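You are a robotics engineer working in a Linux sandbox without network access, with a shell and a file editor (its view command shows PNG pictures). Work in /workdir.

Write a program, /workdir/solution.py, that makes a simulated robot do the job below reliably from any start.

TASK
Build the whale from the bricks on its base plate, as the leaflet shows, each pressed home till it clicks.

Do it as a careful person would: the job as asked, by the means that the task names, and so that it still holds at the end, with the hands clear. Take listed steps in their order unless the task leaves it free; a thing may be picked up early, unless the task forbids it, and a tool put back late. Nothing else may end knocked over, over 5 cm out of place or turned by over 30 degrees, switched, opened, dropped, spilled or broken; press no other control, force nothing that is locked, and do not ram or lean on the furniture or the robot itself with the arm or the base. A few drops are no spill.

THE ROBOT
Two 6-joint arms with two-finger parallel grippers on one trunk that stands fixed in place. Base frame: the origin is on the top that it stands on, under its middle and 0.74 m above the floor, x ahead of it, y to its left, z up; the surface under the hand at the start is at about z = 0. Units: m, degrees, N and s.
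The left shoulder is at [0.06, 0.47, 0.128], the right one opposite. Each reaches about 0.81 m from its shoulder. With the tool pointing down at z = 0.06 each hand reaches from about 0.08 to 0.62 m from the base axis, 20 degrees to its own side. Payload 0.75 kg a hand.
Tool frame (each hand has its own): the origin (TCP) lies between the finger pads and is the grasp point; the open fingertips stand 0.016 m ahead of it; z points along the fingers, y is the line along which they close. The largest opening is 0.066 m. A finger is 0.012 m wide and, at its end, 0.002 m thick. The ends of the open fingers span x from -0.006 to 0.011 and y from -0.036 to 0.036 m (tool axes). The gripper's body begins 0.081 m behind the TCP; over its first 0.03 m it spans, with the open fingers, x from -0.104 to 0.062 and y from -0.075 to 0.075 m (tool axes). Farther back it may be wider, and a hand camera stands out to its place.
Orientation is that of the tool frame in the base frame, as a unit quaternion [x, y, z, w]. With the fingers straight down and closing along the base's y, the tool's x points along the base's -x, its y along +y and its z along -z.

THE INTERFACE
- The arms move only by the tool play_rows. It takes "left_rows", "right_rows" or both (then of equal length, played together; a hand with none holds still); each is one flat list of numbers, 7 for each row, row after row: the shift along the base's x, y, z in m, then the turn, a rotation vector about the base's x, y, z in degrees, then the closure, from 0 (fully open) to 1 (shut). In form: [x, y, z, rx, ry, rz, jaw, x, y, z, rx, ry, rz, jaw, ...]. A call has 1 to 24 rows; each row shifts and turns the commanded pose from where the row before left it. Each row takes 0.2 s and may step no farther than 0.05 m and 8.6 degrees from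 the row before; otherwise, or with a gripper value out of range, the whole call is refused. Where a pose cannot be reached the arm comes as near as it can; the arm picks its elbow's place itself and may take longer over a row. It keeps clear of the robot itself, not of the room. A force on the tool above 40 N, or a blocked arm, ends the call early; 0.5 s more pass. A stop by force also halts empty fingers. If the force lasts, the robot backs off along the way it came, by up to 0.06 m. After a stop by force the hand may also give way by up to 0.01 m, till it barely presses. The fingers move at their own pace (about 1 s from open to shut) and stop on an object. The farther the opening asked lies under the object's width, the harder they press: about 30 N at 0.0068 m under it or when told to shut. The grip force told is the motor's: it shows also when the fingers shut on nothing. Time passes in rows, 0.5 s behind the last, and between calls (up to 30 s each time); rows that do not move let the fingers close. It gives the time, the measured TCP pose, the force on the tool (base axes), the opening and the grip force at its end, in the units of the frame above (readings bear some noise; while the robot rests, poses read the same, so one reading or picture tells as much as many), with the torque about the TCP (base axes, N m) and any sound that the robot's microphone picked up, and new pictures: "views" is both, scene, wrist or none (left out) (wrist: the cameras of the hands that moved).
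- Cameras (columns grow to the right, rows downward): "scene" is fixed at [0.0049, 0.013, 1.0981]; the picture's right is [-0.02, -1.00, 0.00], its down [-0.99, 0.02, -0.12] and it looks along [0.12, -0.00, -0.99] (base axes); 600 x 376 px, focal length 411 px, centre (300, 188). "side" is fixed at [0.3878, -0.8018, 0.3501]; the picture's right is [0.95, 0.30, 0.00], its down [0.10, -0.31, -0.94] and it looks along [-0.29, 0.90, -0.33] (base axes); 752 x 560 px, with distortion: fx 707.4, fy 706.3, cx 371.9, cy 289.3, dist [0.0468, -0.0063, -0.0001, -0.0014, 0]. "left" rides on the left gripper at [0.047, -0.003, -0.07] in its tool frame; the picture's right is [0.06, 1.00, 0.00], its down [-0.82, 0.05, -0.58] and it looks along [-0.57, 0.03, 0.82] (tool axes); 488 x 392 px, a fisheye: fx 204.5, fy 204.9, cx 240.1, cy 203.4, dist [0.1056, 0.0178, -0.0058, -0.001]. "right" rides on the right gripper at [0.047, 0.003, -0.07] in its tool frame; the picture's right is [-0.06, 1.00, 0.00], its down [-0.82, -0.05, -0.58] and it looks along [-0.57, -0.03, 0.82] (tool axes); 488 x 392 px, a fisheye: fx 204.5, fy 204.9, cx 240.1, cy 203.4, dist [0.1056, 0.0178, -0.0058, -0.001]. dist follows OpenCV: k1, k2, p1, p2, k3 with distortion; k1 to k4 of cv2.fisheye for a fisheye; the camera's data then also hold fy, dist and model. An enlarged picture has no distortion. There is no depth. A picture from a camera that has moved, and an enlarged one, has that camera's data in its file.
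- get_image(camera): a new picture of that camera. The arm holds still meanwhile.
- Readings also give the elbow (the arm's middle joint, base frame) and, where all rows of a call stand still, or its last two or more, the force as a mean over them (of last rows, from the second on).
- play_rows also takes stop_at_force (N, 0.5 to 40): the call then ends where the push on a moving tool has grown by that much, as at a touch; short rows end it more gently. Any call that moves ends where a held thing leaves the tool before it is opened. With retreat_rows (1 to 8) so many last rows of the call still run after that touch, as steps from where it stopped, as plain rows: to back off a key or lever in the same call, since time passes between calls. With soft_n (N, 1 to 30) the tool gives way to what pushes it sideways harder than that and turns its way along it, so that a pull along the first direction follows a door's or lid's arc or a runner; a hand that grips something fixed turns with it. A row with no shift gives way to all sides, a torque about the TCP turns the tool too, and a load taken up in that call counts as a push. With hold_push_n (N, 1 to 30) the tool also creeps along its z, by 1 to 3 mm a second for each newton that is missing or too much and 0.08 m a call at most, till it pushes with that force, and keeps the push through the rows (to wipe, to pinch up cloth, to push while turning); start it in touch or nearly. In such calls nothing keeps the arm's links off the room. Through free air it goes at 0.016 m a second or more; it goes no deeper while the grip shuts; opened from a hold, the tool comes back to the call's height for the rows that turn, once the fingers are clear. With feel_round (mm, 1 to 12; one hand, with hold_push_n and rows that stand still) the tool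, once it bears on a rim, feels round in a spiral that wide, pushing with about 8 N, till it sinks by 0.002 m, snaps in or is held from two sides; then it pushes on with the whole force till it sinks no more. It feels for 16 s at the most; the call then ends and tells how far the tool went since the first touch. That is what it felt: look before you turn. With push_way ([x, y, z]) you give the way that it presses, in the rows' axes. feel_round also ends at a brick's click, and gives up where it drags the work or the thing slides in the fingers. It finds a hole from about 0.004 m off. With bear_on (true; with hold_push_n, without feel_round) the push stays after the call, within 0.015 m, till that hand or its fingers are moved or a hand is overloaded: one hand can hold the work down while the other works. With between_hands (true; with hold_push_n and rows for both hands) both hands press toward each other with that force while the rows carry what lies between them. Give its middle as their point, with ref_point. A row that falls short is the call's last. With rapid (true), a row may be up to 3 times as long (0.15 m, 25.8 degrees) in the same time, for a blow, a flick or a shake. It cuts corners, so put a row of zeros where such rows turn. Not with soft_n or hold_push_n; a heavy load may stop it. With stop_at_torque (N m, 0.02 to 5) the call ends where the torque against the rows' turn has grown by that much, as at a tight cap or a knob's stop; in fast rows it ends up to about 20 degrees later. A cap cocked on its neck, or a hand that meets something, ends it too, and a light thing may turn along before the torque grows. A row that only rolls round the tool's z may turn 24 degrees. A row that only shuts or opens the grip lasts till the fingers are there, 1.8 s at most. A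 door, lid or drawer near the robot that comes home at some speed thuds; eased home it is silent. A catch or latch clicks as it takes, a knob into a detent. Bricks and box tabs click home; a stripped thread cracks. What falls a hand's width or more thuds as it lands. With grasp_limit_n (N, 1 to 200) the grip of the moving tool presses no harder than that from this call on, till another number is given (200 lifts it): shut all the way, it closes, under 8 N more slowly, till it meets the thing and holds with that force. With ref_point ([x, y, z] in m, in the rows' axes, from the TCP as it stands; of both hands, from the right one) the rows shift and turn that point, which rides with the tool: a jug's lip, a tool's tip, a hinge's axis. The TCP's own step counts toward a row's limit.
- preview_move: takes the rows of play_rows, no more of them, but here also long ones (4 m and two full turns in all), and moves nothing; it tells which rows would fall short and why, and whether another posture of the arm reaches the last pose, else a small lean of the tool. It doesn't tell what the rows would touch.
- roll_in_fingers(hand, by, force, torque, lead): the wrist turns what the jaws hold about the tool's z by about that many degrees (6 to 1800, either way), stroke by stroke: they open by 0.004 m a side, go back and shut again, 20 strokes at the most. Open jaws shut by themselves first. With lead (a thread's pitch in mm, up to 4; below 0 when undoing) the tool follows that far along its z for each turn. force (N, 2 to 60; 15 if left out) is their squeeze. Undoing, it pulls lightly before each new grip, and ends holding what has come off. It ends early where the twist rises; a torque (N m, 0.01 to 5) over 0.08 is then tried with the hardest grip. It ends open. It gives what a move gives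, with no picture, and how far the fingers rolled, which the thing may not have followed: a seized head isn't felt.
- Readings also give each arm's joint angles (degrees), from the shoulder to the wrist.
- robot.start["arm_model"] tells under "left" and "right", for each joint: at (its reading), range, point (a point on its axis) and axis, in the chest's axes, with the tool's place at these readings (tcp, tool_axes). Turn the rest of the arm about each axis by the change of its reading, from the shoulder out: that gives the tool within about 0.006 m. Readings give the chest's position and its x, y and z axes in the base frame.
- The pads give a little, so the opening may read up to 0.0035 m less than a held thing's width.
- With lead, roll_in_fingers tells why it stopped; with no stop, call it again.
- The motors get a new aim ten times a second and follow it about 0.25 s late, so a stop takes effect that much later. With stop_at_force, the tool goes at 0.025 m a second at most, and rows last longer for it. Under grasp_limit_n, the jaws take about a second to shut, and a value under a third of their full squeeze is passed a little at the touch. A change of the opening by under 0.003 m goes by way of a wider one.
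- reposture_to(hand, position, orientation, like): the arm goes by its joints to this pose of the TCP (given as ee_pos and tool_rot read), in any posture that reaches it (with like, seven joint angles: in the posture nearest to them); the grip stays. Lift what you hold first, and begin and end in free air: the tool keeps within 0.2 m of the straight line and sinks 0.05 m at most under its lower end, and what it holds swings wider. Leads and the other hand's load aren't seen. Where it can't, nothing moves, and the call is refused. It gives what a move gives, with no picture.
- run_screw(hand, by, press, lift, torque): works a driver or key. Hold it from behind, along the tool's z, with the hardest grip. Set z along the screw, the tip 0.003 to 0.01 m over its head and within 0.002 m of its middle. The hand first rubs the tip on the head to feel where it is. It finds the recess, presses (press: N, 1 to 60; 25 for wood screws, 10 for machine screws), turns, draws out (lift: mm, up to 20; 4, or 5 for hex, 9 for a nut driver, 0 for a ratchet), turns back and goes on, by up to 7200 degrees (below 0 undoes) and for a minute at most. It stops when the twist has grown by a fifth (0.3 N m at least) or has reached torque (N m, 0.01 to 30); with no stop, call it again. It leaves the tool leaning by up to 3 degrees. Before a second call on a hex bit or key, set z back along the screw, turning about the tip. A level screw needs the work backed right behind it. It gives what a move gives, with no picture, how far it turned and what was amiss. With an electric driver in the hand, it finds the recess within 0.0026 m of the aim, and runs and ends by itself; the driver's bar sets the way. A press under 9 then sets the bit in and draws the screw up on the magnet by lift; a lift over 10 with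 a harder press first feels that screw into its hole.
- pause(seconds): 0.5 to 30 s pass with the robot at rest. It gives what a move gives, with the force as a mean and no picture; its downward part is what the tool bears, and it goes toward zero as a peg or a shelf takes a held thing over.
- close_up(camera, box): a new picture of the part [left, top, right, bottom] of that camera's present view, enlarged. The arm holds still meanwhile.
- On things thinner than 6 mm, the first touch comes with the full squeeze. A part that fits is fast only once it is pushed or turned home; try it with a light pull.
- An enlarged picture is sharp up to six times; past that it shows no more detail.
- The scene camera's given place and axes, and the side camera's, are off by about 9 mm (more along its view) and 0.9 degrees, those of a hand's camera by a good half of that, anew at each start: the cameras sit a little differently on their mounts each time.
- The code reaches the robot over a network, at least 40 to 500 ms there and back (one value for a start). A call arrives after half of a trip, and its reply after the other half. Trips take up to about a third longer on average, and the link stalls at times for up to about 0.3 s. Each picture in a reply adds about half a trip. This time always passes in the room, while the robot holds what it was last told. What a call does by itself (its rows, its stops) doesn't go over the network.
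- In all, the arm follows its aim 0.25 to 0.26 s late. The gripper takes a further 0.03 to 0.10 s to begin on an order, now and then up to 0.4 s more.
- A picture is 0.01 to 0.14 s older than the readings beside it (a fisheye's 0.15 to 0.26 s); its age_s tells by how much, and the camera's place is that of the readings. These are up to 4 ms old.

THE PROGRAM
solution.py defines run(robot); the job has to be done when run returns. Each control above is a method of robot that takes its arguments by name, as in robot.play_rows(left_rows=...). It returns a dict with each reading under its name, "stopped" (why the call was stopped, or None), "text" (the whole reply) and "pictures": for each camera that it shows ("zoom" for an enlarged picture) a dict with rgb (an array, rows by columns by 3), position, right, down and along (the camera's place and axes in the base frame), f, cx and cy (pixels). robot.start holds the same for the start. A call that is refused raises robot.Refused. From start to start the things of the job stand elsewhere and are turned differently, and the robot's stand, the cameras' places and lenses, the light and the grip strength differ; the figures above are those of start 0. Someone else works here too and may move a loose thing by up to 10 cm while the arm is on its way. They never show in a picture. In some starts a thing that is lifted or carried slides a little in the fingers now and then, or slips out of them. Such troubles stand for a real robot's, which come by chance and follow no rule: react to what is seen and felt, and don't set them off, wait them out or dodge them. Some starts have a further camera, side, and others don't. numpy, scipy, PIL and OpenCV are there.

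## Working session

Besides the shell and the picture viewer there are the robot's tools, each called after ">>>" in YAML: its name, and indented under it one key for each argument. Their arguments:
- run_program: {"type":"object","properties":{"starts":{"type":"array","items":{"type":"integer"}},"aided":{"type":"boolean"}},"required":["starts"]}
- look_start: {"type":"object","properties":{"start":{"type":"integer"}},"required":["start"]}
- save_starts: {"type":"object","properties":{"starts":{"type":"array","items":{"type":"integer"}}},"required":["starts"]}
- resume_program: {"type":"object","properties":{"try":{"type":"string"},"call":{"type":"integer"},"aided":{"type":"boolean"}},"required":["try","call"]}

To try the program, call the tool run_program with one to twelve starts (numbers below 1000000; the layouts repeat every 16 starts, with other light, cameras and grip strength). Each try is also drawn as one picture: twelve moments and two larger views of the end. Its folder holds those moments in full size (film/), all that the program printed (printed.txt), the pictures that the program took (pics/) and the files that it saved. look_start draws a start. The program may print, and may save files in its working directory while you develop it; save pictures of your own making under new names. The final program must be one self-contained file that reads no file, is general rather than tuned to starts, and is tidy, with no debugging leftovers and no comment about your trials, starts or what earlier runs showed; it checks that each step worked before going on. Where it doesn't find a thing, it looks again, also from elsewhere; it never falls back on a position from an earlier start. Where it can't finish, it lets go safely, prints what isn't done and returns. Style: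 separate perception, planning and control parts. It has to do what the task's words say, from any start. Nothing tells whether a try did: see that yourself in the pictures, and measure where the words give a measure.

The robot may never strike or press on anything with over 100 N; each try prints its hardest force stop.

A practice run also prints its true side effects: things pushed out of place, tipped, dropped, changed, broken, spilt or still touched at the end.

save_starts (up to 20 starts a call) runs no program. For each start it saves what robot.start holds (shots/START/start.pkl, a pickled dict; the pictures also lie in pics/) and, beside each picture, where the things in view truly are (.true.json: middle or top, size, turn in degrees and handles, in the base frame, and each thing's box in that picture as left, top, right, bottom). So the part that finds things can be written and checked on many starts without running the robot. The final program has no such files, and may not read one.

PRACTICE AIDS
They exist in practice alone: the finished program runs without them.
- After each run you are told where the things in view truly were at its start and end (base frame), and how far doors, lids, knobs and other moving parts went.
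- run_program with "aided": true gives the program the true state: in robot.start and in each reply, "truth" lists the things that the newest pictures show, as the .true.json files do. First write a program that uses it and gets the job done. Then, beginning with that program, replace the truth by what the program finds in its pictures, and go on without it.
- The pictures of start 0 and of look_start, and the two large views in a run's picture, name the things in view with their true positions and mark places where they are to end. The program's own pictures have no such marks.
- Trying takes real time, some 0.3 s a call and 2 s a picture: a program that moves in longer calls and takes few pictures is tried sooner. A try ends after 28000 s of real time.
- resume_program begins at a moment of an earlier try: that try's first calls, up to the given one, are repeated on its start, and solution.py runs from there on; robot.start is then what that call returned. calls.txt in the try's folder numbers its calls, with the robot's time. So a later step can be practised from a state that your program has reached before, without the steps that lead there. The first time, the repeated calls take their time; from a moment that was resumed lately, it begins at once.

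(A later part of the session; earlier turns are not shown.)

```bash
cd /workdir && cat src/f_plan.py
```

```text
# =============================================================================
# Planning: what is in the way
# =============================================================================

LOOSE_TOP = Board.FLOOR + BRICK_H + STUD_H
HEADROOM = 14 * MM
MOST_LEAN = 27 * DEG
CAMERA_FROM_TIPS = np.array([47, 0, -86]) * MM


def hand_down(x, y, z, yaw):
    """Fingertip pose with the fingers straight down; at yaw 0 they close along y, the camera on the -x side."""
    return flat_pose(x, y, z, yaw) @ pose(rotation=np.diag([-1.0, 1.0, -1.0]))


def hand_yaw(tips):
    return np.arctan2(-tips[0, 1], tips[1, 1])


def lean_of(tips):
    """How the hand is turned from upright, as a rotation vector in its own axes."""
    return rotvec(hand_down(0, 0, 0, hand_yaw(tips))[:3, :3].T @ tips[:3, :3])


def hand_points(opening):
    """Points on the outside of the hand, in the fingertips' frame."""
    half = [(x, opening / 2 + TIP_THICK + TAPER_OUT * h, -h)
            for h in np.array([0, 3, 6, 10, 15, 22, 32, 45, 60]) * MM
            for x in (-TIP_HALF - TAPER_FAR * h, 0, TIP_HALF + TAPER_NEAR * h)]
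    half += [(x, min(opening / 2, PITCH + 3 * MM), 0) for x in (-TIP_HALF, TIP_HALF)]
    half += [(0.062, 0.02, -0.074), (0.035, 0.02, -0.074), (0.062, 0.03, -0.097), (0.025, 0.075, -0.097),
             (-0.025, 0.075, -0.097), (0.0, 0.075, -0.097), (-0.04, 0.045, -0.097), (-0.07, 0.027, -0.097),
             (-0.104, 0.025, -0.097), (-0.104, 0.0, -0.097)]
    return np.r_[half, np.multiply(half, (1, -1, 1))]


class Obstacles:
    """Upright boxes with rounded corners that stand on the table: (pose, half sizes, corner radius, top)."""

    def __init__(self, boxes):
        places, halves, radii, tops = zip(*boxes)
        self.back = np.array([inverse(upright(place))[:2] for place in places])
        self.half, self.radius, self.top = np.array(halves), np.array(radii), np.array(tops)

    def gaps(self, points):
        """Sideways distance of each point from each box."""
        beyond = np.abs(np.einsum("nij,...j->...ni", self.back[..., :2], points[..., :2]) + self.back[..., 3])
        beyond -= self.half
        return np.linalg.norm(np.maximum(beyond, 0), axis=-1) + np.minimum(beyond.max(-1), 0) - self.radius

    def room(self, points):
        """The least clearance of a set of points; height above a box counts for more than distance from it."""
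        return np.maximum(self.gaps(points), 3 * (points[..., 2:] - self.top)).min((-1, -2))

    def lift_over(self, points, margin):
        """How far a set of points has to rise to pass over all boxes that are nearer than the margin."""
        return np.where(self.gaps(points) < margin, self.top - points[..., 2:], -1.0).max((-1, -2))


def part_box(shape, place):
    radius = shape.half[0] if shape.form == "round" else 0.0
    return place, shape.half - radius, radius, place[2, 3] + shape.height + STUD_H


def assembly_boxes(table):
    return [part_box(shape, table.base @ seat) for shape, seat in table.assembly.members]


def low_obstacles(table, reaches, apart_from=None):
    """The whale, the loose parts, the board's rim and the feet of the arms."""
    boxes = [] if isinstance(apart_from, Body) else assembly_boxes(table)
    for part in table.loose:
        if part is not apart_from:
            shape = part.kind.shape if part.known else BLUE_2X2.shape
            boxes.append(part_box(shape, table.standing(part.pose)))
    for axis, sign in itertools.product((0, 1), (-1, 1)):
        middle, half = np.zeros(3), Board.HALF.copy()
        middle[axis], half[axis] = sign * (half[axis] - Board.RIM_WIDTH / 2), Board.RIM_WIDTH / 2
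        boxes.append((table.board @ pose(middle), half, 0.0, Board.RIM_TOP))
    return Obstacles(boxes + [(pose(reach.shoulder), (0, 0), 0.1, 0.015) for reach in reaches])


def tall_obstacles(table, reaches):
    """The leaflet, which leans back behind the board, the robot's mast and the columns of its arms."""
    boxes = [(pose((x, 0, 0)), (0, 0), radius, top) for x, radius, top in (
        (0, 0.048, 0.065), (0, 0.032, 0.11), (-0.008, 0.023, 0.135), (-0.02, 0.023, 0.17), (-0.06, 0.045, 1.0))]
    boxes += [(pose(reach.shoulder), (0, 0), radius, top) for reach in reaches
              for radius, top in ((0.062, 0.075), (0.048, 0.18))]
    for top in np.arange(0.02, 0.29, 0.02):
        front = Board.HALF[1] + 14 * MM + 0.5 * (top - 0.01)
        boxes.append((table.board @ pose((0, front + 0.1, 0)), (0.26, 0.1), 0.0, top))
    return Obstacles(boxes)


class Reach:
    """Where an arm can hold its hand upright. `caution` is a further distance to keep from the robot itself."""

    MOST_TWIST = 163 * DEG
    NEAREST = 0.125
    TWISTS, NEAREST_LOW = np.array([0, 45, 130, 180]) * DEG, np.array([138, 177, 177, 158]) * MM

    def __init__(self, chain):
        self.shoulder = chain.shoulder
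        wrist = chain.points[4]
        self.length = np.linalg.norm(chain.points[2] - self.shoulder) + np.linalg.norm(wrist - chain.points[2])
        self.hand = np.linalg.norm(chain.tool[:3, 3] - wrist) + TIP_AHEAD
        self.caution = 0.0

    def bearing(self, point):
        return np.arctan2(point[..., 1] - self.shoulder[1], point[..., 0] - self.shoulder[0])

    def spare(self, point):
        """How much farther the arm could stretch with the fingertips at that point; below 0 where it can't."""
        radius = np.linalg.norm((point - self.shoulder)[..., :2], axis=-1)
        farthest = np.sqrt(np.maximum(self.length ** 2 - (point[..., 2] + self.hand - self.shoulder[2]) ** 2, 0))
        outwards = self.bearing(point) * np.sign(self.shoulder[1])
        barred = (radius < self.NEAREST) | (outwards < -135 * DEG) | (outwards > 50 * DEG)
        return np.where(barred, -1.0, farthest - radius)

    def under_wrist(self, tips):
        """Where the fingertips would be if the hand were set upright about its wrist."""
        return tips[..., :3, 3] - self.hand * (tips[..., :3, 2] + (0, 0, 1))

    def twist(self, tips):
        return wrap(hand_yaw(tips) - self.bearing(tips[:3, 3]))

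    def leeway(self, tips):
        """How much nearer to the arm's own column a low hand could come; how near depends on the wrist's twist."""
        body, wrist = np.linalg.norm((apply(tips, [(0, 0, -0.09), (0, 0, -self.hand)]) - self.shoulder)[:, :2], axis=1)
        nearest = np.interp(abs(self.twist(tips)), self.TWISTS, self.NEAREST_LOW)
        return min(body - nearest, wrist - self.NEAREST_LOW[0]) - self.caution

    def towards(self, point, spare):
        """The point, or the nearest one to it that the arm reaches with so much to spare."""
        short = spare - self.spare(point)
        return point - unit((point - self.shoulder) * (1, 1, 0)) * short if 0 < short < 1 else point


# =============================================================================
# Planning: grasps, places to put a part down, and routes
# =============================================================================

class Grasp:
    """A way to take a part: the fingertips' pose in its frame. Only a plain grasp serves to seat the part."""

    OPENINGS = np.array([46, 42, 38]) * MM

    def __init__(self, tips, oddities):
        self.tips, self.oddities, self.plain = tips, oddities, oddities == 0
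        self.opening = self.OPENINGS[0]

    def fit_in(self, place, obstacles):
        """Choose the opening that leaves most room on both sides of the fingers, and return that room."""
        rooms = [min(obstacles.room(apply(place @ self.tips, hand_points(opening))), opening / 2 - PITCH)
                 for opening in self.OPENINGS]
        self.opening = self.OPENINGS[np.argmax(rooms)]
        return max(rooms)


def grasps_of(shape, plain_only=False):
    """Plain grasps go across the middle. The odd ones lean, or sit off the middle, high up, askew or lengthwise."""
    low = 2.8 * MM
    level = shape.height - 11 * MM if shape.height > PLATE_H else low
    ways = [(0, level, 0, 0)]
    if shape.height > PLATE_H:
        ways.append((-7 * MM * (shape.form == "slope"), shape.height - 4 * MM, 0, 1))
    if shape.columns > 2:
        ways += [(sign * (shape.half[0] - 12 * MM), level, 0, 1) for sign in (-1, 1)]
    elif shape.form == "slope":
        ways.append((0, low, 90, 2))
    else:
        ways += [(x, z, 90, odd) for x, z, _, odd in ways]
    if shape.form == "round":
        ways += [(x, z, turn + skew, odd + 1) for x, z, turn, odd in ways for skew in (22.5, 45, 67.5)]
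    grasps = []
    for (x, z, turn, odd), back, lean in itertools.product(ways, (0, 180), (0, -20, 20)):
        if not (plain_only and (odd or lean)):
            tips = hand_down(x, 0, z + 0.7 * MM * (lean != 0), (turn + back) * DEG)
            grasps.append(Grasp(tips @ pose(rotation=rot((0, lean * DEG, 0))), odd + 2 * (lean != 0)))
    return grasps


def touches_of(shape):
    """Where shut fingertips can drag a part: amid its studs or, oddly, on a corner stud or leaning."""
    spots = [((shape.studs[:, 0].mean() + PITCH / 2 * (shape.columns % 2), 0, shape.height), 0)]
    ends = np.abs(shape.studs[:, 0])
    spots += [((*stud, shape.height + STUD_H), 3) for stud in shape.studs[ends > ends.max() - MM]]
    return [Grasp(hand_down(*spot, turn * DEG) @ pose(rotation=rot((0, lean, 0))), odd + (lean != 0))
            for (spot, odd), turn, lean in itertools.product(spots, range(0, 360, 30), (0, -MOST_LEAN, MOST_LEAN))]


def rescue_grasps(shape, place):
    """Grasps for a part that lies awry at `place`: across its width, with the hand no more than a little tilted."""
    grasps = []
    for axis in (0, 1) if shape.columns == 2 else (1,):
        middle = apply(place, (0, 0, SLOPE_LIP / 2 if shape.form == "slope" and axis == 0 else shape.height / 2))
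        for sign, lean, depth in itertools.product((1, -1), (0, -12, 12, -25, 25), (-4, 0, 4)):
            across = sign * place[:3, axis]
            roll = np.arcsin(across[2])
            if abs(roll) < 50 * DEG:
                turn = rot((-np.clip(roll, -MOST_LEAN, MOST_LEAN), 0, 0)) @ rot((0, lean * DEG, 0))
                tips = hand_down(*middle, np.arctan2(-across[0], across[1])) @ pose(turn[:, 2] * depth * MM, turn)
                grip = inverse(place) @ tips
                grasps.append(Grasp(grip, 1 + 6 * np.arccos(np.clip(-grip[2, 2], -1, 1)) + (depth < 0) + 6 * abs(roll)))
    return grasps


def laying(shape, held):
    """The fingertips' pose over a spot on the floor that lays a held part there, as upright as the hand may lean."""
    grip = inverse(held)
    excess = max(np.arccos(np.clip(-grip[2, 2], -1, 1)) - MOST_LEAN, 0)
    rest = pose(rotation=rot(excess * unit(np.cross(grip[:3, 2], (0, 0, -1)))))
    lowest = np.r_[apply(rest, shape.corners), apply(rest @ grip, hand_points(2 * PITCH))][:, 2].min()
    return raised(rest @ grip, -lowest)


def free_shifts(shape, place, obstacles, lengths, margin):
    """The shifts of these lengths by which a thing can slide from its place without meeting anything."""
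    feet, shares = apply(place, ring_round(shape)), np.linspace(0.2, 1, 5)[:, None, None]
    return [length * way for length in lengths for way in circle(12)[0]
            if obstacles.room(feet + shares * length * way).min() > margin]


def want_of(amount, enough):
    """A cost that rises from 0 to 1 as an amount falls from enough to nothing."""
    return np.maximum(1 - amount / enough, 0) ** 2


class Planner:
    """Weighs the ways to do a step. A cost is infinite where a thing can't be done."""

    LEAST_ROOM = 2.0 * MM
    MOST_STRAIN = 1.6
    HOVER = 35 * MM

    def __init__(self, table, reaches):
        self.table, self.reaches = table, reaches
        self.low, self.tall = low_obstacles(table, reaches), tall_obstacles(table, reaches)

    def elbow_room(self, tips):
        """How far the hand stays from the tall things."""
        return self.tall.room(apply(tips, hand_points(Grasp.OPENINGS[0])))

    def strain(self, reach, tips):
        """The cost of working with the hand there: for a stretched, folded or twisted arm and tall things close by."""
        spare, leeway = reach.spare(reach.under_wrist(raised(tips, 25 * MM))), reach.leeway(tips)
        twist = abs(reach.twist(tips))
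        if spare < 3 * MM or leeway < 0 or twist > reach.MOST_TWIST:
            return np.inf
        room = self.elbow_room(tips)
        if room < 2 * MM:
            return np.inf
        return (3 * want_of(spare, 55 * MM) + 3 * want_of(leeway, 20 * MM) + 2.5 * want_of(room, 30 * MM)
                + 0.1 * twist + want_of(reach.MOST_TWIST - twist, 13 * DEG))

    def attainable(self, reach, tips):
        """Whether the hand can get there at all, without the margins that a plan keeps."""
        return (reach.spare(reach.under_wrist(raised(tips, 10 * MM))) > 0
                and abs(reach.twist(tips)) < reach.MOST_TWIST + 6 * DEG
                and self.tall.room(apply(tips, hand_points(2 * PITCH))) > 0)

    def seating(self, reach, step, grip):
        """The cost of seating a part that is held at `grip` (fingertips in its frame), and the seat's best turn."""
        options = []
        for turn in np.arange(0, 2 * np.pi - 1e-3, step.kind.shape.symmetry):
            seat = step.seat @ flat_pose(0, 0, 0, turn)
            if abs((inverse(step.seat) @ seat @ grip)[1, 1]) > 0.9:
                options.append((self.strain(reach, self.table.base @ seat @ grip), seat))
        return min(options, key=lambda option: option[0], default=(np.inf, step.seat))

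    def best_seater(self, step):
        """The least cost of seating the step's part, with the arm and the grip that have it."""
        grips = [grasp.tips for grasp in grasps_of(step.kind.shape, plain_only=True)]
        return min(((self.seating(reach, step, grip)[0], reach, grip) for reach in self.reaches for grip in grips),
                   key=lambda option: option[0])

    def taking(self, reach, grasp, place, obstacles, wanted_room=LEAST_ROOM):
        """The cost of taking the part at `place` with that grasp; sets the grasp's opening."""
        cost = self.strain(reach, place @ grasp.tips)
        if cost == np.inf or (reach.caution and self.elbow_room(place @ grasp.tips) < reach.caution):
            return np.inf
        room = grasp.fit_in(place, obstacles)
        return cost + 2 * want_of(room, 6 * MM) if room >= wanted_room else np.inf

    def fetching(self, step, part, reaches, relay_cost, wanted_room):
        """The best way to take the part: (arm's reach, grasp, whether it goes straight to its seat), or None."""
        obstacles = low_obstacles(self.table, self.reaches, part)
        place = self.table.standing(part.pose)
        by_relay = relay_cost + self.best_seater(step)[0]
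        best, best_cost = None, np.inf
        for reach in reaches:
            for grasp in grasps_of(step.kind.shape):
                direct = self.seating(reach, step, grasp.tips)[0] if grasp.plain else np.inf
                cost = min(direct, by_relay + 0.3 * grasp.oddities)
                cost += self.taking(reach, grasp, place, obstacles, wanted_room)
                if cost < best_cost:
                    best, best_cost = (reach, grasp, direct <= by_relay), cost
        return best

    def rescuing(self, shape, place):
        """The best way to take a part that lies awry: (arm's reach, grasp), or None."""
        floor = floor_at(self.table.board, place[:3, 3])
        options = [(self.taking(reach, grasp, place, self.low, 0.5 * MM) + 0.5 * grasp.oddities, reach, grasp)
                   for grasp in rescue_grasps(shape, place) for reach in self.reaches
                   if apply(place @ grasp.tips, hand_points(grasp.opening))[:, 2].min() > floor + MM]
        cost, *way = min(options, key=lambda option: option[0], default=(np.inf,))
        return way if cost < np.inf else None

    def viewpoint(self, point, reaches):
        """The arm and hand pose for a look at whatever lies at that point; None where there is none."""
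        options = []
        for reach, yaw in itertools.product(reaches, np.arange(-180, 180, 45) * DEG):
            for back in (0.0, 0.04, 0.08):
                at = np.r_[point[:2] - back * np.array([np.cos(yaw), np.sin(yaw)]), LOOSE_TOP + self.HOVER]
                tips = hand_down(*reach.towards(at, 15 * MM), yaw)
                eye = apply(tips, CAMERA_FROM_TIPS)
                screened = MAST.hides(eye, point + circle(8)[0] * PITCH + (0, 0, PLATE_H)).mean()
                cost = self.strain(reach, tips) + 30 * np.linalg.norm((tips[:3, 3] - point)[:2]) + 10 * screened
                options.append((cost, reach, tips))
        cost, reach, tips = min(options, key=lambda option: option[0])
        return (reach, tips) if cost < np.inf else (None, None)

    def room_for(self, shape, place, grip):
        """The clearance round a part that is put down there, and round the fingers that let go of it."""
        return self.low.room(np.r_[apply(place, ring_round(shape)), apply(place @ grip, hand_points(44 * MM))])

    def free_spot(self, step, grip, giver, taker, origin):
        """Where the giver can put down a part that it holds at `grip` so that the taker can take it to its seat."""
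        shape = step.kind.shape
        spots = np.array([(x, y, 0.0) for x in np.arange(0.04, 0.5, 0.012) for y in np.arange(-0.4, 0.41, 0.012)])
        spare = np.minimum(*(reach.spare(spots + (0, 0, 0.04)) for reach in (giver, taker)))
        room = np.minimum(self.low.room(spots[:, None]), self.tall.room(spots[:, None] + (0, 0, 0.1)) - 0.05)
        folded = np.linalg.norm((spots - taker.shoulder)[:, :2], axis=1) - taker.NEAREST_LOW.max()
        rough = (3 * want_of(spare, 55 * MM) + 3 * want_of(folded, 30 * MM) + 6 * want_of(room, shape.half[0] + 22 * MM)
                 + np.linalg.norm((spots - origin)[:, :2], axis=1))
        rough[(spare < 3 * MM) | (room < PITCH + 4 * MM)] = np.inf
        grasps = [grasp for grasp in grasps_of(shape, True) if self.seating(taker, step, grasp.tips)[0] < np.inf]
        best, best_cost = None, np.inf
        for index in np.argsort(rough)[:60:2]:
            for yaw in np.arange(0, 360, 30) * DEG:
                place = self.table.standing(flat_pose(*spots[index], yaw))
                room = self.room_for(shape, place, grip)
                cost = 0.3 * rough[index] + self.strain(giver, place @ grip) + 6 * want_of(room, 18 * MM)
                if room > 4 * MM and cost < best_cost:
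                    cost += min((self.taking(taker, grasp, place, self.low) for grasp in grasps), default=0.0)
                    if cost < best_cost:
                        best, best_cost = place, cost
        return best

    def better_place_for_base(self, steps, allowed):
        """A shift of the base plate that brings the seats of these steps into easier reach, or None."""
        def cost_at(shift):
            table = copy.copy(self.table)
            table.base = pose(shift) @ table.base
            planner = Planner(table, self.reaches)
            return max(min(planner.best_seater(step)[0], 10) for step in steps) + 10 * np.linalg.norm(shift)

        cost = cost_at(np.zeros(3))
        if cost < self.MOST_STRAIN:
            return None
        others = low_obstacles(self.table, self.reaches, self.table.assembly)
        lengths = np.arange(15 * MM, allowed + MM, 15 * MM)
        best = min(free_shifts(BASE_PLATE.shape, self.table.base, others, lengths, 3 * MM), key=cost_at, default=None)
        return best if best is not None and cost_at(best) < cost - 0.3 else None

    def dragging(self, place, touches, shift):
        """How to drag the thing at `place` by the shift with shut fingertips: the cost, the arm and the best grip."""
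        options = [(np.inf, None, None)]
        for touch in touches:
            tips = place @ touch.tips
            lead = tips[:3, 3] - place[:3, 3]
            if self.low.room(apply(raised(tips, STUD_H + 4 * MM), hand_points(0.0))) > 8 * MM:
                cost = 30 * abs(np.cross(unit(shift), lead)[2]) - 10 * lead @ unit(shift) + 0.5 * touch.oddities
                for reach in self.reaches:
                    strain = self.strain(reach, tips) + self.strain(reach, pose(shift) @ tips)
                    options.append((cost + strain, reach, touch.tips))
        return min(options, key=lambda option: option[0])

    def dragging_base(self, shift):
        """The arm's reach and the grip among the base plate's studs to drag it by the shift."""
        touches = [Grasp(hand_down(column * PITCH, row * PITCH, PLATE_H, turn * np.pi / 2), 0)
                   for column, row, turn in itertools.product(range(-4, 5), range(-2, 3), range(4))]
        return self.dragging(self.table.base, touches, shift)[1:]

    def freeing(self, part):
        """How to drag a part to where the fingers get round it: (arm's reach, grip, shift), or None."""
        shape, place = part.kind.shape, self.table.standing(part.pose)
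        others, grasps = low_obstacles(self.table, self.reaches, part), grasps_of(shape, plain_only=True)
        touches = [touch for touch in touches_of(shape)
                   if min(self.strain(reach, place @ touch.tips) for reach in self.reaches) < np.inf]
        best, best_cost = None, np.inf
        for shift in free_shifts(shape, place, others, np.array([25, 50, 80]) * MM, 0.0):
            cost = 10 * np.linalg.norm(shift) + min(self.taking(reach, grasp, pose(shift) @ place, others, 4 * MM)
                                                    for reach in self.reaches for grasp in grasps)
            if cost < best_cost:
                strain, reach, grip = self.dragging(place, touches, shift)
                if cost + strain < best_cost:
                    best, best_cost = (reach, grip, shift), cost + strain
        return best

    def route(self, reach, start, goal, points):
        """Fingertip poses from start to goal, above all that is low and clear of all that is tall.

        `points` outline the hand and its load in the fingertips' frame.
        """
        ends = start[:3, 3], goal[:3, 3]
        twists = reach.twist(start), reach.twist(goal)
        whale = Obstacles(assembly_boxes(self.table))
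        vias = [np.mean(ends, 0)] + [np.array([x, y, 0]) for x in np.arange(0.12, 0.4, 0.06)
                                     for y in reach.shoulder[1] * np.arange(0, 0.9, 0.125)]
        best, best_cost = None, np.inf
        for via in vias:
            marks = np.r_[0, np.cumsum([np.linalg.norm((via - end)[:2]) for end in ends])] + (0, 1e-6, 2e-6)
            if marks[-1] > best_cost:
                continue
            count = int(max(marks[-1] / 0.025, abs(twists[1] - twists[0]) / (6 * DEG))) + 2
            way = np.linspace(0, marks[-1], count)
            path = np.array([np.interp(way, marks, values) for values in zip(ends[0], via, ends[1])]).T
            yaws = reach.bearing(path) + np.linspace(*twists, count)
            leans = np.linspace(lean_of(start), lean_of(goal), count)
            places = np.array([hand_down(x, y, 0, yaw) @ pose(rotation=rot(lean))
                               for (x, y, _), yaw, lean in zip(path, yaws, leans)])
            swept = np.array([apply(place, points) for place in places])
            needed = np.maximum(whale.lift_over(swept, 12 * MM), LOOSE_TOP - swept[..., 2].min(1)) + HEADROOM
            needed = (needed - np.maximum(np.abs(way[:, None] - way) - 0.02, 0)).max(1)
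            places[:, 2, 3] = heights = np.maximum(needed, np.linspace(ends[0][2], ends[1][2], count))
            room = self.tall.room(swept + heights[:, None, None] * (0, 0, 1))
            wanted = np.minimum(30 * MM, np.minimum(room[0] + way / 2, room[-1] + way[::-1] / 2))
            cost = (marks[-1] + np.abs(np.diff(heights)).sum() + 20 * np.maximum(wanted - room, 0).max()
                    + 30 * np.maximum(2 * MM - reach.spare(reach.under_wrist(places)), 0).max())
            if cost < best_cost:
                best, best_cost = list(places), cost
        return best + [goal]


# =============================================================================
# Planning: a part over its seat
# =============================================================================

def studs_under(table, step):
    """The studs that the step's part is to grip, in its seat's frame."""
    studs = apply(inverse(step.seat), table.assembly.studs())
    return studs[(np.abs(studs) < np.r_[step.kind.shape.half, MM]).all(1)]


def finger_room(table, tips):
    """How far the fingertips, at that pose in the base plate's frame, stay above the studs next to them."""
    ends = apply(tips, [(x, y, 0) for x in (-TIP_HALF, TIP_HALF) for y in (-20 * MM, 20 * MM)])
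    offsets = ends[:, None] - (table.assembly.studs() + (0, 0, STUD_H))
    return offsets[np.linalg.norm(offsets[..., :2], axis=2) < 10 * MM, 2].min(initial=np.inf)


def lie_of(shape, place):
    """How a part lies at `place` in its seat's frame: how far it is aside, and how high."""
    lies = place @ flat_pose(0, 0, 0, wrap(yaw_of(place), shape.symmetry) - yaw_of(place))
    feet = np.c_[shape.outline, np.zeros(len(shape.outline))] * 0.75
    log("lies", show(difference(lies, np.eye(4))), "aside %.2f" % (np.linalg.norm((apply(lies, feet) - feet)[:, :2], axis=1).max() / MM))  #DBG
    return np.linalg.norm((apply(lies, feet) - feet)[:, :2], axis=1).max(), lies[2, 3]


def side_step(table, step):
    """A shift in the base plate's frame that keeps the step's part off its neighbour while it comes down."""
    for other in table.built:
        way = step.seat[0, 3] - other.seat[0, 3]
        beside = other.seat[2, 3] + other.kind.shape.height > step.seat[2, 3] + MM
        lengths = [np.abs(apply(s.seat, s.kind.shape.corners)[:, 0] - s.seat[0, 3]).max() for s in (step, other)]
        if beside and abs(way) < sum(lengths) + 3 * MM:
            return pose((np.sign(way) * 3 * MM, 0, 0))
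    return np.eye(4)
```

```bash
cd /workdir && cat src/h_look.py src/i_handle.py
```

```text
# =============================================================================
# Control: getting about and looking round
# =============================================================================

class Surveyor:
    """Moves the arms over the table and keeps its map up to date.

    `lost_at` is where a part was last in the fingers, for as long as its whereabouts are in doubt.
    """

    LOOKOUTS = [(0.07, 0.24), (0.22, 0.47), (0.13, 0.07), (0.24, 0.26), (0.4, 0.46), (0.36, 0.22), (0.28, 0.05)]

    def __init__(self, robot):
        self.robot, self.ear, self.table = robot, Ear(), Table()
        self.arms = {arm.reach: arm for arm in (Arm(robot, "left", self.ear), Arm(robot, "right", self.ear))}
        self.at_work = self.lost_at = None

    @property
    def planner(self):
        return Planner(self.table, list(self.arms))

    # --- getting about -------------------------------------------------------

    def park(self, arm):
        """Take the hand out of the other arm's way and out of the overhead camera's view."""
        goal = hand_down(0.3, 1.02 * arm.reach.shoulder[1], 0.2, 0.0)
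        if self.at_work is arm:
            self.travel(arm, goal)
            self.at_work = None
        elif np.linalg.norm(difference(goal, arm.tips)[:3]) > 0.03:
            arm.follow([raised(arm.tips, max(0.2 - arm.tips[2, 3], 0)), goal])

    def travel(self, arm, goal):
        """Carry the hand to the goal; only one arm at a time is over the table."""
        if self.at_work not in (None, arm):
            self.park(self.at_work)
        self.at_work = arm
        log("travel", arm.side, show(goal))  #DBG
        if STATE["clock"] > STATE["until"]: save(); raise SystemExit  #DBG
        arm.follow(self.planner.route(arm.reach, arm.tips, goal, arm.outline()), 0.045)
        if np.linalg.norm(difference(goal, arm.tips)[:3]) > 20 * MM:
            raise Setback("the %s hand did not get where it was sent" % arm.side)

    def go_over(self, reach, tips, least=LOOSE_TOP + Planner.HOVER):
        """Bring the open hand of the arm with that reach above the pose, clear of the whale; returns the arm."""
        arm = self.arms.get(reach)
        if arm is not None:
            arm.set_opening(OPEN_WIDTH)
            lift = Obstacles(assembly_boxes(self.table)).lift_over(apply(tips, arm.outline()), 8 * MM)
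            self.travel(arm, raised(tips, max(lift + HEADROOM, least - tips[2, 3])))
        return arm

    def go_over_seat(self, step, least):
        _, reach, grip = self.planner.best_seater(step)
        return self.go_over(reach, self.table.base @ self.planner.seating(reach, step, grip)[1] @ grip, least)

    # --- taking stock --------------------------------------------------------

    def survey(self):
        """Map the table from above, with both arms out of the way."""
        if self.at_work is not None:
            self.park(self.at_work)
        self.table.see_from_above(overhead_picture(self.robot))
        for arm in self.arms.values():
            if self.table.base is None:
                self.table.see_from_above(Picture(self.robot.get_image(camera=arm.side)["pictures"][arm.side]))
        if self.table.base is None:
            raise Setback("the base plate is not to be seen")

    def choose_heading(self):
        """The bare base plate is alike from both ends: point the whale so that its seats are easiest to reach."""
        options = []
        for _ in range(2):
            self.table.base = self.table.base @ flat_pose(0, 0, 0, np.pi)
            planner = self.planner
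            options.append((sum(min(planner.best_seater(step)[0], 20) for step in LEAFLET), self.table.base))
        self.table.base = min(options, key=lambda option: option[0])[1]
        log("heading", [o[0] for o in options], show(self.table.base))  #DBG

    def get_bearings(self):
        """Map the table and calibrate the arms, so that all three cameras see the base plate at one place."""
        table, arms, places = self.table, list(self.arms.values()), []
        for arm in arms:
            self.park(arm)
        self.survey()
        self.choose_heading()
        from_above = table.base
        for arm in arms:
            self.find_fingers(arm)
            track = object()
            for side in (-1, 1):
                self.view_base(arm, side * 25 * DEG, side * 40 * MM, track)
            places.append(table.base)
        if not (alike(*places, 50 * MM, 9 * DEG) and alike(table.base, from_above, 65 * MM, 9 * DEG)):
            raise Setback("the base plate has moved")
        swings = np.array([np.cross((0, 0, 1), table.base[:3, 3] - arm.reach.shoulder) for arm in arms])
        turns = np.linalg.solve(swings[:, :2].T * (1, -1), difference(places[1], places[0])[:2])
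        for arm, turn in zip(arms, turns):
            arm.calibration.offsets[0] += turn * arm.chain.axes[0, 2]
        table.base = nudged(table.base, turns[1] * np.r_[swings[1], 0, 0, 1])
        table.correct_overview(difference(table.base, from_above))
        log("bearings", turns / DEG, show(difference(places[1], places[0])), show(difference(table.base, from_above)))  #DBG

    def find_fingers(self, arm):
        """Measure where the hand's camera sits, by a look at the fingers against the plain board."""
        side, best = np.sign(arm.reach.shoulder[1]), 0.0
        for along, turn in ((0.3, 0), (0.2, 15), (0.26, -15)):
            self.travel(arm, hand_down(*apply(self.table.board, (-side * along, -0.02, 0.1)), (turn - side * 90) * DEG))
            mount, score = arm.find_own_fingers()
            if score > best:
                arm.mount, best = mount, score
            if best > 0.9:
                break
        if best < 0.6:
            raise Setback("the %s camera does not show its fingers" % arm.side)
        arm.set_opening(OPEN_WIDTH)

    def scan(self, arm, radius=0.13):
        """Map what lies round the hand; returns the sightings."""
        picture = arm.look()
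        if arm.load is not None:
            arm.see_load(picture)
        middle = arm.tips[:3, 3]
        seen = self.table.see_from_hand(picture, arm.covers(2 * MM), middle, radius)
        for part in seen:
            part.inspected |= (part.whole or part.score > Sighting.CLEAR) and part.distance(middle) < 0.06
        return seen

    def sweep(self, most_seen, done):
        """Scan the places of which the overhead camera sees at most that share, the worst first, till done."""
        overview, lookouts = self.table.overview, []
        for reach, (x, y) in itertools.product(self.arms, self.LOOKOUTS):
            point = np.array([x, y * np.sign(reach.shoulder[1]), 0.13])
            near = np.linalg.norm(overview.points[..., :2] - point[:2], axis=2) < 0.09
            lookouts.append((overview.bare[near].mean(), reach, point))
        for seen, reach, point in sorted(lookouts, key=lambda lookout: lookout[0]):
            if done() or seen > most_seen:
                return
            planner = self.planner
            views = [hand_down(*point, yaw) for yaw in np.arange(-180, 180, 45) * DEG]
            self.arms[reach].set_opening(OPEN_WIDTH)
            self.travel(self.arms[reach], min(views, key=lambda tips: planner.strain(reach, tips)))
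            self.scan(self.arms[reach], 0.17)

    # --- looking at the base plate -------------------------------------------

    def view_base(self, arm, turn=0.0, aside=0.0, track=None):
        """Find the base plate from a height at which the hand's camera shows all of it; returns the picture."""
        table = self.table
        height = max(0.1, apply(table.base, table.assembly.corners())[:, 2].max() + 0.06)
        tips = hand_down(*table.base[:2, 3], height, arm.reach.bearing(table.base[:3, 3]) + turn)
        tips[:3, 3] = arm.reach.towards(apply(tips, (0.02, aside, 0)), 40 * MM)
        self.travel(arm, tips)
        picture = arm.look(surroundings(table.base, BASE_PLATE.shape, 60 * MM))
        fit = table.see_base(picture, arm.covers(2 * MM), FAIR_FIT - 0.12 * (self.lost_at is not None))
        if fit is None:
            self.survey()
            raise Setback("the base plate is not where it was")
        table.base = table.standing(arm.learn_from(fit, track, Board.FLOOR))
        picture.frame = arm.camera
        log("calib %.2f" % fit.score, fit.rivalled, show(table.base), arm.calibration.offsets / DEG)  #DBG
        return picture

    def look_down_on(self, arm, grip):
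        """Bring the hand over the pose `grip` in the base plate's frame, and see where the base plate is."""
        table = self.table
        for _ in range(4):
            expected, goal = table.base, table.base @ grip
            if not self.planner.attainable(arm.reach, goal):
                raise Setback("the base plate is out of reach")
            lift = Obstacles(assembly_boxes(table)).lift_over(apply(goal, arm.outline()), 20 * MM)
            self.travel(arm, raised(goal, max(lift + HEADROOM, 20 * MM)))
            picture = arm.look(surroundings(expected, BASE_PLATE.shape, 15 * MM))
            if arm.load is not None:
                arm.see_load(picture)
            fit = table.see_base(picture, arm.covers())
            if fit is None:
                self.survey()
                continue
            base = arm.learn_from(fit, floor=Board.FLOOR)
            table.base = table.standing(base)
            log("hover %.2f" % fit.score, fit.rivalled, show(difference(base, expected)), arm.calibration.offsets / DEG)  #DBG
            if fit.rivalled and not alike(base, expected, 7 * MM):
                self.view_base(arm)
            elif alike(base @ grip, goal, 20 * MM, 10 * DEG):
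                return base
        raise Setback("the base plate is not where it was")

    def measure_base(self, picture, base, covers):
        base = self.table.track_base(picture, base, covers)
        if base is None:
            raise Setback("the base plate is not where it was")
        return base

    def views_of(self, point, step):
        """Look at that place from several sides in turn; yields the arm and its picture."""
        table = self.table
        if np.linalg.norm((point - table.base[:3, 3])[:2]) > 0.09:
            arm = self.go_over(*self.planner.viewpoint(point, list(self.arms)))
            if arm is not None:
                yield arm, arm.look()
            return
        arm = self.go_over_seat(step, step.seat[2, 3] + 50 * MM)
        picture = arm.look(surroundings(table.base, BASE_PLATE.shape, 30 * MM))
        fit = table.see_base(picture, arm.covers(2 * MM), FAIR_FIT - 0.12)
        if fit is not None:
            table.base = table.standing(picture.frame @ fit.pose)
            yield arm, picture
        for turn in (-35 * DEG, 35 * DEG):
            yield arm, self.view_base(arm, turn)


# =============================================================================
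# Control: taking, laying down and seating a part
# =============================================================================

class Handler(Surveyor):
    """Handles single parts, and checks each move with the hand's camera.

    `on_studs` tells that the held part may be caught on the whale's studs, so that it must not be lifted blindly;
    `left_at` is where a part that did not go home was last seen.
    """

    RESTING, ENTERED = STUD_H + 0.1 * MM, STUD_H - 1.8 * MM

    def __init__(self, robot):
        super().__init__(robot)
        self.wanted_room = Planner.LEAST_ROOM
        self.on_studs, self.left_at = False, None

    # --- taking and laying down ----------------------------------------------

    def close_in(self, arm, kind, place, grip, flat=True):
        """Bring the fingers just above the part at `place` and look at it once more; returns its pose."""
        table, goal = self.table, place @ grip
        over = raised(goal, max(apply(place, kind.shape.corners)[:, 2].max() + STUD_H + 8 * MM - goal[2, 3],
                                self.planner.low.lift_over(apply(goal, arm.outline()), 0.0) + 5 * MM))
        level = raised(goal, arm.tips[2, 3] - goal[2, 3])
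        if abs(wrap(hand_yaw(goal) - hand_yaw(arm.tips))) > 20 * DEG:
            self.travel(arm, level)
        arm.follow([level, over], 15 * MM)
        picture = arm.look(surroundings(place, kind.shape, 8 * MM))
        fit = table.see_part(picture, arm.covers(), kind, place, flat)
        shot("take", picture, (kind.body, fit))  #DBG
        log("take %.2f" % fit.score, show(difference(arm.camera @ fit.pose, place)), arm.calibration.offsets / DEG, "leeway %.0f" % (arm.reach.leeway(goal) / MM))  #DBG
        if fit.score < FAIR_FIT:
            raise Setback("the %s is no longer where it was" % kind.name)
        if flat:
            return upright(arm.learn_from(fit, floor=floor_at(table.board, place[:3, 3])))
        return arm.camera @ fit.pose

    def take(self, arm, kind, place, grasp, flat=True):
        """Shut the fingers on the part that lies at `place`."""
        arm.set_opening(grasp.opening)
        place = self.close_in(arm, kind, place, grasp.tips, flat)
        goal = place @ grasp.tips
        arm.follow([raised(goal, arm.tips[2, 3] - goal[2, 3]), goal], 8 * MM)
        if not arm.settle(goal, 0.9 * MM if grasp.tips[2, 3] < PLATE_H else 2 * MM):
            self.grow_cautious(arm.reach, goal)
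            raise Setback("the fingers don't get down beside the %s" % kind.name)
        arm.grip(0.0)
        log("grip %.1f" % (arm.opening / MM), show(difference(goal, arm.tips)))  #DBG
        if not arm.grips_a_part:
            raise Setback("the fingers missed the %s" % kind.name)
        arm.load, arm.held = kind, inverse(arm.tips) @ place
        arm.held[1, 3] = inverse(grasp.tips)[1, 3]
        self.on_studs, self.lost_at = False, None
        self.table.forget(*self.table.parts_near(place[:3, 3], Table.SAME_PLACE))

    def grow_cautious(self, reach, tips):
        """The hand was held up on its way to that pose: keep farther from the robot itself, or from other parts."""
        near = min(reach.leeway(tips), self.planner.elbow_room(tips) - reach.caution)
        if near < 15 * MM:
            reach.caution += max(near, 0) + 4 * MM
        else:
            self.wanted_room += 1.5 * MM

    def drop_caution(self):
        self.wanted_room = Planner.LEAST_ROOM
        for reach in self.arms:
            reach.caution = 0.0

    def lift(self, arm):
        """Raise the part that has been taken, and see how it sits in the fingers."""
        arm.rise(22 * MM)
        self.ear.clicked = False
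        arm.see_load(arm.look(surroundings(arm.tips @ arm.held, arm.load.shape, 8 * MM)), steady=False)

    def comes_free(self, arm):
        """Raise the held part a little and see whether the base plate stays down; if it comes along, go back."""
        start, area = arm.tips, surroundings(self.table.base, BASE_PLATE.shape, 15 * MM)
        self.on_studs = True
        base = self.measure_base(arm.look(area), self.table.base, arm.covers())
        arm.rise(10 * MM)
        self.on_studs = not self.table.shows_base_down(arm.look(area), base, arm.covers())
        if self.on_studs:
            arm.follow([start], 5 * MM)
        return not self.on_studs

    def put_down(self, arm, step, taker):
        """Lay the held part where the arm with the reach `taker` can take it again."""
        kind, table = arm.load, self.table
        for _ in range(4):
            grip = laying(kind.shape, arm.held)
            place = self.planner.free_spot(step, grip, arm.reach, taker, arm.tips[:3, 3])
            if place is None:
                break
            log("put down", show(place))  #DBG
            self.travel(arm, raised(place @ grip, LOOSE_TOP + HEADROOM - place[2, 3]))
            self.scan(arm)
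            grip = laying(kind.shape, arm.held)
            if self.planner.room_for(kind.shape, place, grip) < 3 * MM:
                continue
            goal = place @ grip
            arm.follow([raised(goal, arm.tips[2, 3] - goal[2, 3]), raised(goal, 3 * MM)], 10 * MM)
            if arm.tips[2, 3] - goal[2, 3] < 8 * MM:
                arm.press(2.0, max(arm.tips[2, 3] - goal[2, 3], 0))
            if arm.tips[2, 3] - goal[2, 3] < 3.5 * MM:
                table.note(kind, upright(arm.tips @ arm.held, place[2, 3]))
                self.let_go(arm, 44 * MM)
                return
            table.note(None, place)
            arm.relax()
            arm.rise(25 * MM)
        raise Setback("there is no room to put the %s down" % kind.name)

    @staticmethod
    def let_go(arm, opening):
        arm.load = None
        arm.relax()
        arm.grip(opening)
        arm.rise(26 * MM)

    # --- dragging things into reach ------------------------------------------

    @staticmethod
    def drag(arm, tips, shift):
        """Set the shut fingertips among the studs of a thing and drag it by the shift."""
        arm.grip(0.0)
        arm.follow([raised(tips, arm.tips[2, 3] - tips[2, 3]), raised(tips, STUD_H + 4 * MM)], 10 * MM)
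        arm.hop(tips, 2.0)
        arm.drag(shift, 3.0)
        arm.relax()
        arm.rise(20 * MM)
        arm.set_opening(OPEN_WIDTH)

    def bring_base_into_reach(self):
        """Drag the base plate a little if the arms can hardly reach the seats that are left."""
        shift = self.planner.better_place_for_base(LEAFLET[len(self.table.built):], 45 * MM)
        reach, grip = (None, None) if shift is None else self.planner.dragging_base(shift)
        if reach is None:
            return
        log("drag base", shift / MM)  #DBG
        arm = self.arms[reach]
        arm.set_opening(OPEN_WIDTH)
        self.look_down_on(arm, grip)
        self.drag(arm, self.table.base @ grip, shift)
        self.table.base = pose(shift) @ self.table.base
        self.look_down_on(arm, grip)

    def drag_free(self, part):
        """Drag a part to where the fingers get round it; returns the arm, which then stands over it."""
        way = self.planner.freeing(part)
        if way is None:
            self.drop_caution()
            raise Setback("the fingers can't get round the %s" % part.kind.name)
        reach, grip, shift = way
        log("drag part", shift / MM)  #DBG
        place = self.table.standing(part.pose)
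        arm = self.go_over(reach, place @ grip)
        arm.set_opening(Grasp.OPENINGS[0])
        place = self.close_in(arm, part.kind, place, grip)
        self.drag(arm, place @ grip, shift)
        self.drop_caution()
        return self.go_over(reach, pose(shift) @ place @ grip)

    # --- seating -------------------------------------------------------------

    def seat(self, arm, step):
        """Put the held part on its seat and press it home."""
        self.press_home(arm, step, self.press_on(arm, step, *self.set_on(arm, step)))

    def set_on(self, arm, step):
        """Set the part lightly on the studs till it is seen to lie right. Returns the base plate's pose and the gap.

        Each landing that misses shifts the aim of the next ones.
        """
        table, shape = self.table, step.kind.shape
        seat = self.planner.seating(arm.reach, step, inverse(arm.held))[1]
        base = self.look_down_on(arm, seat @ inverse(arm.held))
        landings, just_landed, bias = 0, False, np.zeros(2)
        for _ in range(20):
            lies = inverse(base @ seat) @ arm.tips @ arm.held
            aside, height = lie_of(shape, lies)
            room = finger_room(table, seat @ inverse(arm.held))
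            if just_landed:
                bias = np.clip(bias - (0.7 if landings > 1 else 0.25) * lies[:2, 3], -4 * MM, 4 * MM)
            rest = base @ seat @ pose((*bias, self.RESTING)) @ inverse(arm.held)
            allowed = np.interp(landings, (2, 8), (0.55 * MM, 1.0 * MM)) + 0.8 * MM * (height < self.ENTERED)
            if aside < allowed and height < self.RESTING + 0.6 * MM:
                return base, height
            self.on_studs = False
            if room < -3.4 * MM or not self.planner.attainable(arm.reach, rest):
                raise Setback("the %s has slid too far in the fingers" % step.kind.name)
            lean = tilt_of(inverse(rest) @ arm.tips_at(arm.trimmed(rest, arm.joints)))
            just_landed = height < 12 * MM and lean < 1.6 * DEG
            if just_landed:
                self.on_studs, landings = True, landings + 1
                arm.hop(rest, 3.0)
            else:
                self.come_close(arm, rest, base @ side_step(table, step) @ inverse(base))
            picture = arm.look(surroundings(base @ seat, shape, 22 * MM))
            arm.see_load(picture, [(table.assembly, inverse(picture.frame) @ base, -0.5 * MM)])
            base = self.measure_base(picture, base, arm.covers())
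        raise Setback("the %s does not find its studs" % step.kind.name)

    @staticmethod
    def come_close(arm, rest, aside):
        """Go to just above `rest`, shifted aside, and leaning so that the wrist's last step sets the hand upright."""
        goal = arm.tips_at(arm.trimmed(raised(aside @ rest, 3.5 * MM), arm.joints_for(rest, arm.joints)))
        clear = raised(arm.tips, max(goal[2, 3] + 3 * MM - arm.tips[2, 3], 0))
        arm.follow([clear, raised(goal, clear[2, 3] - goal[2, 3]), goal], 8 * MM)

    def press_on(self, arm, step, base, gap):
        """Press the held part down by the gap and let go; only lightly where the fingers would jam among the studs."""
        self.on_studs, bottom = True, arm.tips[2, 3] - gap
        if finger_room(self.table, inverse(base) @ raised(arm.tips, -gap)) <= 0:
            arm.press(4.5, 0.0)
        else:
            for force in (min(7 + 2.8 * len(studs_under(self.table, step)), 30), 33):
                arm.press(force, max(arm.tips[2, 3] - bottom, 0))
                if self.ear.clicked:
                    break
        self.lost_at = arm.tips[:3, 3]
        self.let_go(arm, 39 * MM)
        return base

    def press_home(self, arm, step, base):
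        """Push on the part's studs till it is seen to be down and has clicked."""
        kind, shape, studs = step.kind, step.kind.shape, studs_under(self.table, step)
        for pushes in range(4):
            picture = arm.look(surroundings(base @ step.seat, shape, 22 * MM))
            part = (kind.body, inverse(picture.frame) @ base @ step.seat, 3 * MM)
            base = self.measure_base(picture, base, arm.covers() + [part])
            fit = self.table.see_seated(picture, arm.covers(), step, base, 0 if self.ear.clicked else 2 * MM)
            shot("sure", picture, (kind.body, fit))  #DBG
            lies = inverse(base @ step.seat) @ picture.frame @ fit.pose
            gap, aside = apply(lies, studs)[:, 2].max(), lie_of(shape, lies)[0]
            there = fit.score > FAIR_FIT - 0.07 and aside < 2.5 * MM and gap > -3 * MM
            log("SURE %.2f" % fit.score, "gap %.1f" % (gap / MM), "click", self.ear.clicked)  #DBG
            if self.ear.clicked and (gap < 1.6 * MM or pushes or not there):
                return
            if pushes == 3 and there and gap < 1.6 * MM:
                print("The %s is down, but no click was heard." % kind.name)
                return
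            if not there or pushes == 3 or (gap > self.ENTERED and pushes > (0 if aside > MM else 1)):
                self.left_at = picture.frame @ fit.pose if there else None
                raise Setback("the %s is not seated" % kind.name)
            middle = np.r_[np.clip(studs.mean(0)[:2], shape.studs.min(0), shape.studs.max(0)), shape.height + STUD_H]
            force = min(14 + 2 * len(studs) + 6 * pushes, 33)
            self.push_studs(arm, apply(base @ step.seat @ lies, middle), force, max(lies[2, 3], 0))

    @staticmethod
    def push_studs(arm, point, force, gap):
        """Set the fingertips on the studs at both sides of the point, push them down by the gap, and draw back."""
        top = hand_down(*point, hand_yaw(arm.tips))
        arm.grip(PITCH - TIP_THICK)
        arm.follow([raised(top, arm.tips[2, 3] - top[2, 3]), raised(top, 4 * MM)], 8 * MM)
        arm.hop(top, 3.0)
        arm.press(force, gap)
        arm.relax()
        arm.rise(16 * MM)
        arm.grip(44 * MM)
```

```bash
cd /workdir && cat runs/030_start92/printed.txt | head -20; cat dev.py; cat ov.py; cat src/z_debug.py; cat ov0.py
```

```text
Setback: the left arm was stopped: stopped in row 14 (left hand): the held thing left the tool; the commanded pose is now the measured one
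Setback: no blue 2x4 plate can be taken
Setback: no blue 2x4 plate can be taken
Setback: no blue 2x4 plate can be taken
Setback: no blue 2x4 plate can be taken
Setback: no blue 2x4 plate can be taken
Setback: no blue 2x4 plate can be taken
Setback: no blue 2x4 plate can be taken
Not placed: blue 2x4 plate, red 2x2 plate, blue 2x4 brick, blue sloped brick, blue 2x2 brick, grey 2x4 plate, blue sloped brick, light blue round brick, white round plate
import glob,pickle,time,os
import numpy as np
np.set_printoptions(linewidth=220,suppress=True,precision=2)
for f in sorted(glob.glob('/workdir/src/[a-z]_*.py')): exec(compile(open(f).read(),f,'exec'),globals())
def shape_of(n):
    if 'base' in n: return Shape(10,6,PLATE_H)
    h=PLATE_H if 'plate' in n else BRICK_H
    if 'round' in n: return Shape(2,2,h,'round')
    if 'slop' in n: return Shape(2,2,h,'slope')
    return Shape(6 if 'six' in n else 4 if 'four' in n else 3 if 'three' in n else 2,2,h)
def draw(pic,items,s=1,gamma=0.7):
    im=cv2.resize(((pic.rgb/255.)**gamma*255).astype(np.uint8),None,fx=s,fy=s,interpolation=cv2.INTER_CUBIC)
    for body,T,hid in items:
        P,_,k=visible_edges(pic,body,T,hid,1.2*MM)
        for p in (pic.project(apply(T,P))+.5)*s-.5: cv2.circle(im,tuple(np.round(p*16).astype(int)),8,(255,0,255),-1,cv2.LINE_AA,4)
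    return im
def sheet(ims,cols,name='v/l.png',size=None):
    if size: ims=[cv2.resize(i,(size,size),interpolation=cv2.INTER_AREA) for i in ims]
    h=max(i.shape[0] for i in ims);w=max(i.shape[1] for i in ims)
    ims=[np.pad(i,((0,h-i.shape[0]),(0,w-i.shape[1]),(0,0))) for i in ims]
    while len(ims)%cols: ims.append(ims[0]*0)
    cv2.imwrite(name,np.vstack([np.hstack(ims[i:i+cols]) for i in range(0,len(ims),cols)])[:,:,::-1])
def last(n=1): return sorted(glob.glob('/workdir/runs/*'),key=os.path.getmtime)[-n]
def mosaic(L):
    d=dict(L['scene']);z=4
    im=cv2.resize(d['rgb'],None,fx=z,fy=z,interpolation=cv2.INTER_CUBIC)
    for b,t in L['tiles']: im[b[1]*z:b[3]*z,b[0]*z:b[2]*z]=t['rgb']
    d.update(rgb=im,f=d['f']*z,cx=d['cx']*z,cy=d['cy']*z)
    return Picture(d)
def mosaic(L):
    d=dict(L['scene']);z=4
    im=cv2.resize(d['rgb'],None,fx=z,fy=z,interpolation=cv2.INTER_CUBIC)
    for b,t in L['tiles']:
        part=im[b[1]*z:b[3]*z,b[0]*z:b[2]*z]
        part[:]=np.clip(t['rgb']*(part.mean((0,1))/t['rgb'].mean((0,1))),0,255)
    d.update(rgb=im,f=d['f']*z,cx=d['cx']*z,cy=d['cy']*z)
    return Picture(d)
def kind_of(n):
    s=shape_of(n)
    for k in LOOSE_KINDS+[BASE_PLATE]:
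        if (k.shape.columns,k.shape.height,k.shape.form)==(s.columns,s.height,s.form) and (k.name.split()[0]==n.split()[0] or 'base' in n): return k
def tints(g):
    im=np.zeros(g.visible.shape+(3,),np.uint8);im[g.bare]=(90,70,30)
    im[g.other]=255;im[g.green]=(0,200,0)
    return im.transpose(1,0,2)[::-1,::-1]
def load_shots(run):
    d=run if os.path.isdir(run) else glob.glob('/workdir/runs/'+run+'*')[0]
    return {s['n']:s for f in sorted(glob.glob(d+'/shots*.pkl')) for s in pickle.load(open(f,'rb'))}
def pic_of(s):
    p=Picture(dict(rgb=cv2.imdecode(s['jpg'],1),position=s['frame'][:3,3],right=s['frame'][:3,0],down=s['frame'][:3,1],along=s['frame'][:3,2],f=s['focal'][0],fy=s['focal'][1],cx=s['centre'][0]+.5,cy=s['centre'][1]+.5,model=s['model'],dist=s['dist']))
    return p
def body_of(d): return Fingers(d) if isinstance(d,float) else Body([(Shape(*m[:4]),m[4]) for m in d])
def render(s,size=None,overlay=True):
    p=pic_of(s);im=draw(p,[(body_of(b),T,None) for _,b,T,_ in s['items']] if overlay else [])
    if size: im=cv2.resize(im,(size,size*im.shape[0]//im.shape[1]),interpolation=cv2.INTER_AREA)
    cv2.putText(im,'%d %s '%(s['n'],s['tag'])+' '.join('%.2f'%i[3] for i in s['items']),(3,14),0,.45,(255,255,0),1)
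    return im
SEED_DROPS = False
STATE["until"]=1700; STATE["most"]=16
DROPS = {0: (0, 0), 2: (1.5, 2), 3: (0, 0), 4: (-5, 0), 6: (4, 0), 7: (0, 0), 8: (0, 4), 10: (0, 13), 11: (2, 1)}
_look = Builder.look_down_on
def _drop(self, arm, grip):
    base = _look(self, arm, grip)
    k = len(self.table.built)
    if arm.load is not None and k in DROPS:
        dx, dy = DROPS.pop(k)
        if dx or dy:
            goal = base @ pose((dx * MM, dy * MM, 0)) @ grip
            arm.follow([raised(goal, arm.tips[2, 3] - goal[2, 3])])
        log("DROP", show(inverse(base @ LEAFLET[k].seat) @ arm.tips @ arm.held))
        load, arm.load = arm.load, None
        arm.grip(36 * MM); arm.load = load; arm.grip(0.0)
    return base
if SEED_DROPS: Builder.look_down_on = _drop


import pickle
np.set_printoptions(linewidth=220, suppress=True, precision=2)
STATE = {"clock": 0, "shots": [], "log": [], "n": 0, "moves": [], "setbacks": 0, "most": 4, "until": 1500}
def log(*a): STATE["log"].append("%5.0f " % STATE["clock"] + " ".join(str(x) for x in a))
def show(p):
    if p is None: return "None"
    if np.ndim(p) == 1: return "(%.1f %.1f %.1f | %.1f %.1f %.1f)" % (*(p[:3] / MM), *(p[3:] / DEG))
    down = p[2, 2] < 0
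    return "(%.0f %.0f %.1f y%.0f t%.1f)" % (*(p[:3, 3] / MM), (hand_yaw(p) if down else yaw_of(p)) / DEG, np.arccos(min(abs(p[2, 2]), 1)) / DEG)
Sighting.__repr__ = lambda s: "%s%s %.2f %s" % ("" if s.whole else "~", s.kind.name if s.kind else "?", s.score, show(s.pose))
def _desc(b):
    if isinstance(b, Fingers): return b.gap * 2
    return [(s.columns, s.rows, s.height, s.form, p) for s, p in b.members]
def shot(tag, pic, *items, **extra):
    if getattr(pic, "shot", None) is None:
        pic.shot = dict(n=STATE["n"], tag=tag, jpg=cv2.imencode(".jpg", pic.rgb, [1, 93])[1], frame=pic.frame, focal=pic.focal, centre=pic.centre, model=pic.model, dist=pic.dist, items=[], extra=extra)
        STATE["shots"].append(pic.shot); STATE["n"] += 1
        log("  #%d %s" % (pic.shot["n"], tag))
    pic.shot["items"] += [(tag, _desc(b), f.pose, f.score) for b, f in items]
def save():
    open("log.txt", "w").write("\n".join(STATE["log"]) + "\n")
    pickle.dump(STATE["moves"], open("moves.pkl", "wb"))
    if STATE["shots"]:
        pickle.dump(STATE["shots"], open("shots%03d.pkl" % STATE["shots"][0]["n"], "wb")); STATE["shots"] = []
STATE["until"]=1500; STATE["most"]=7
```

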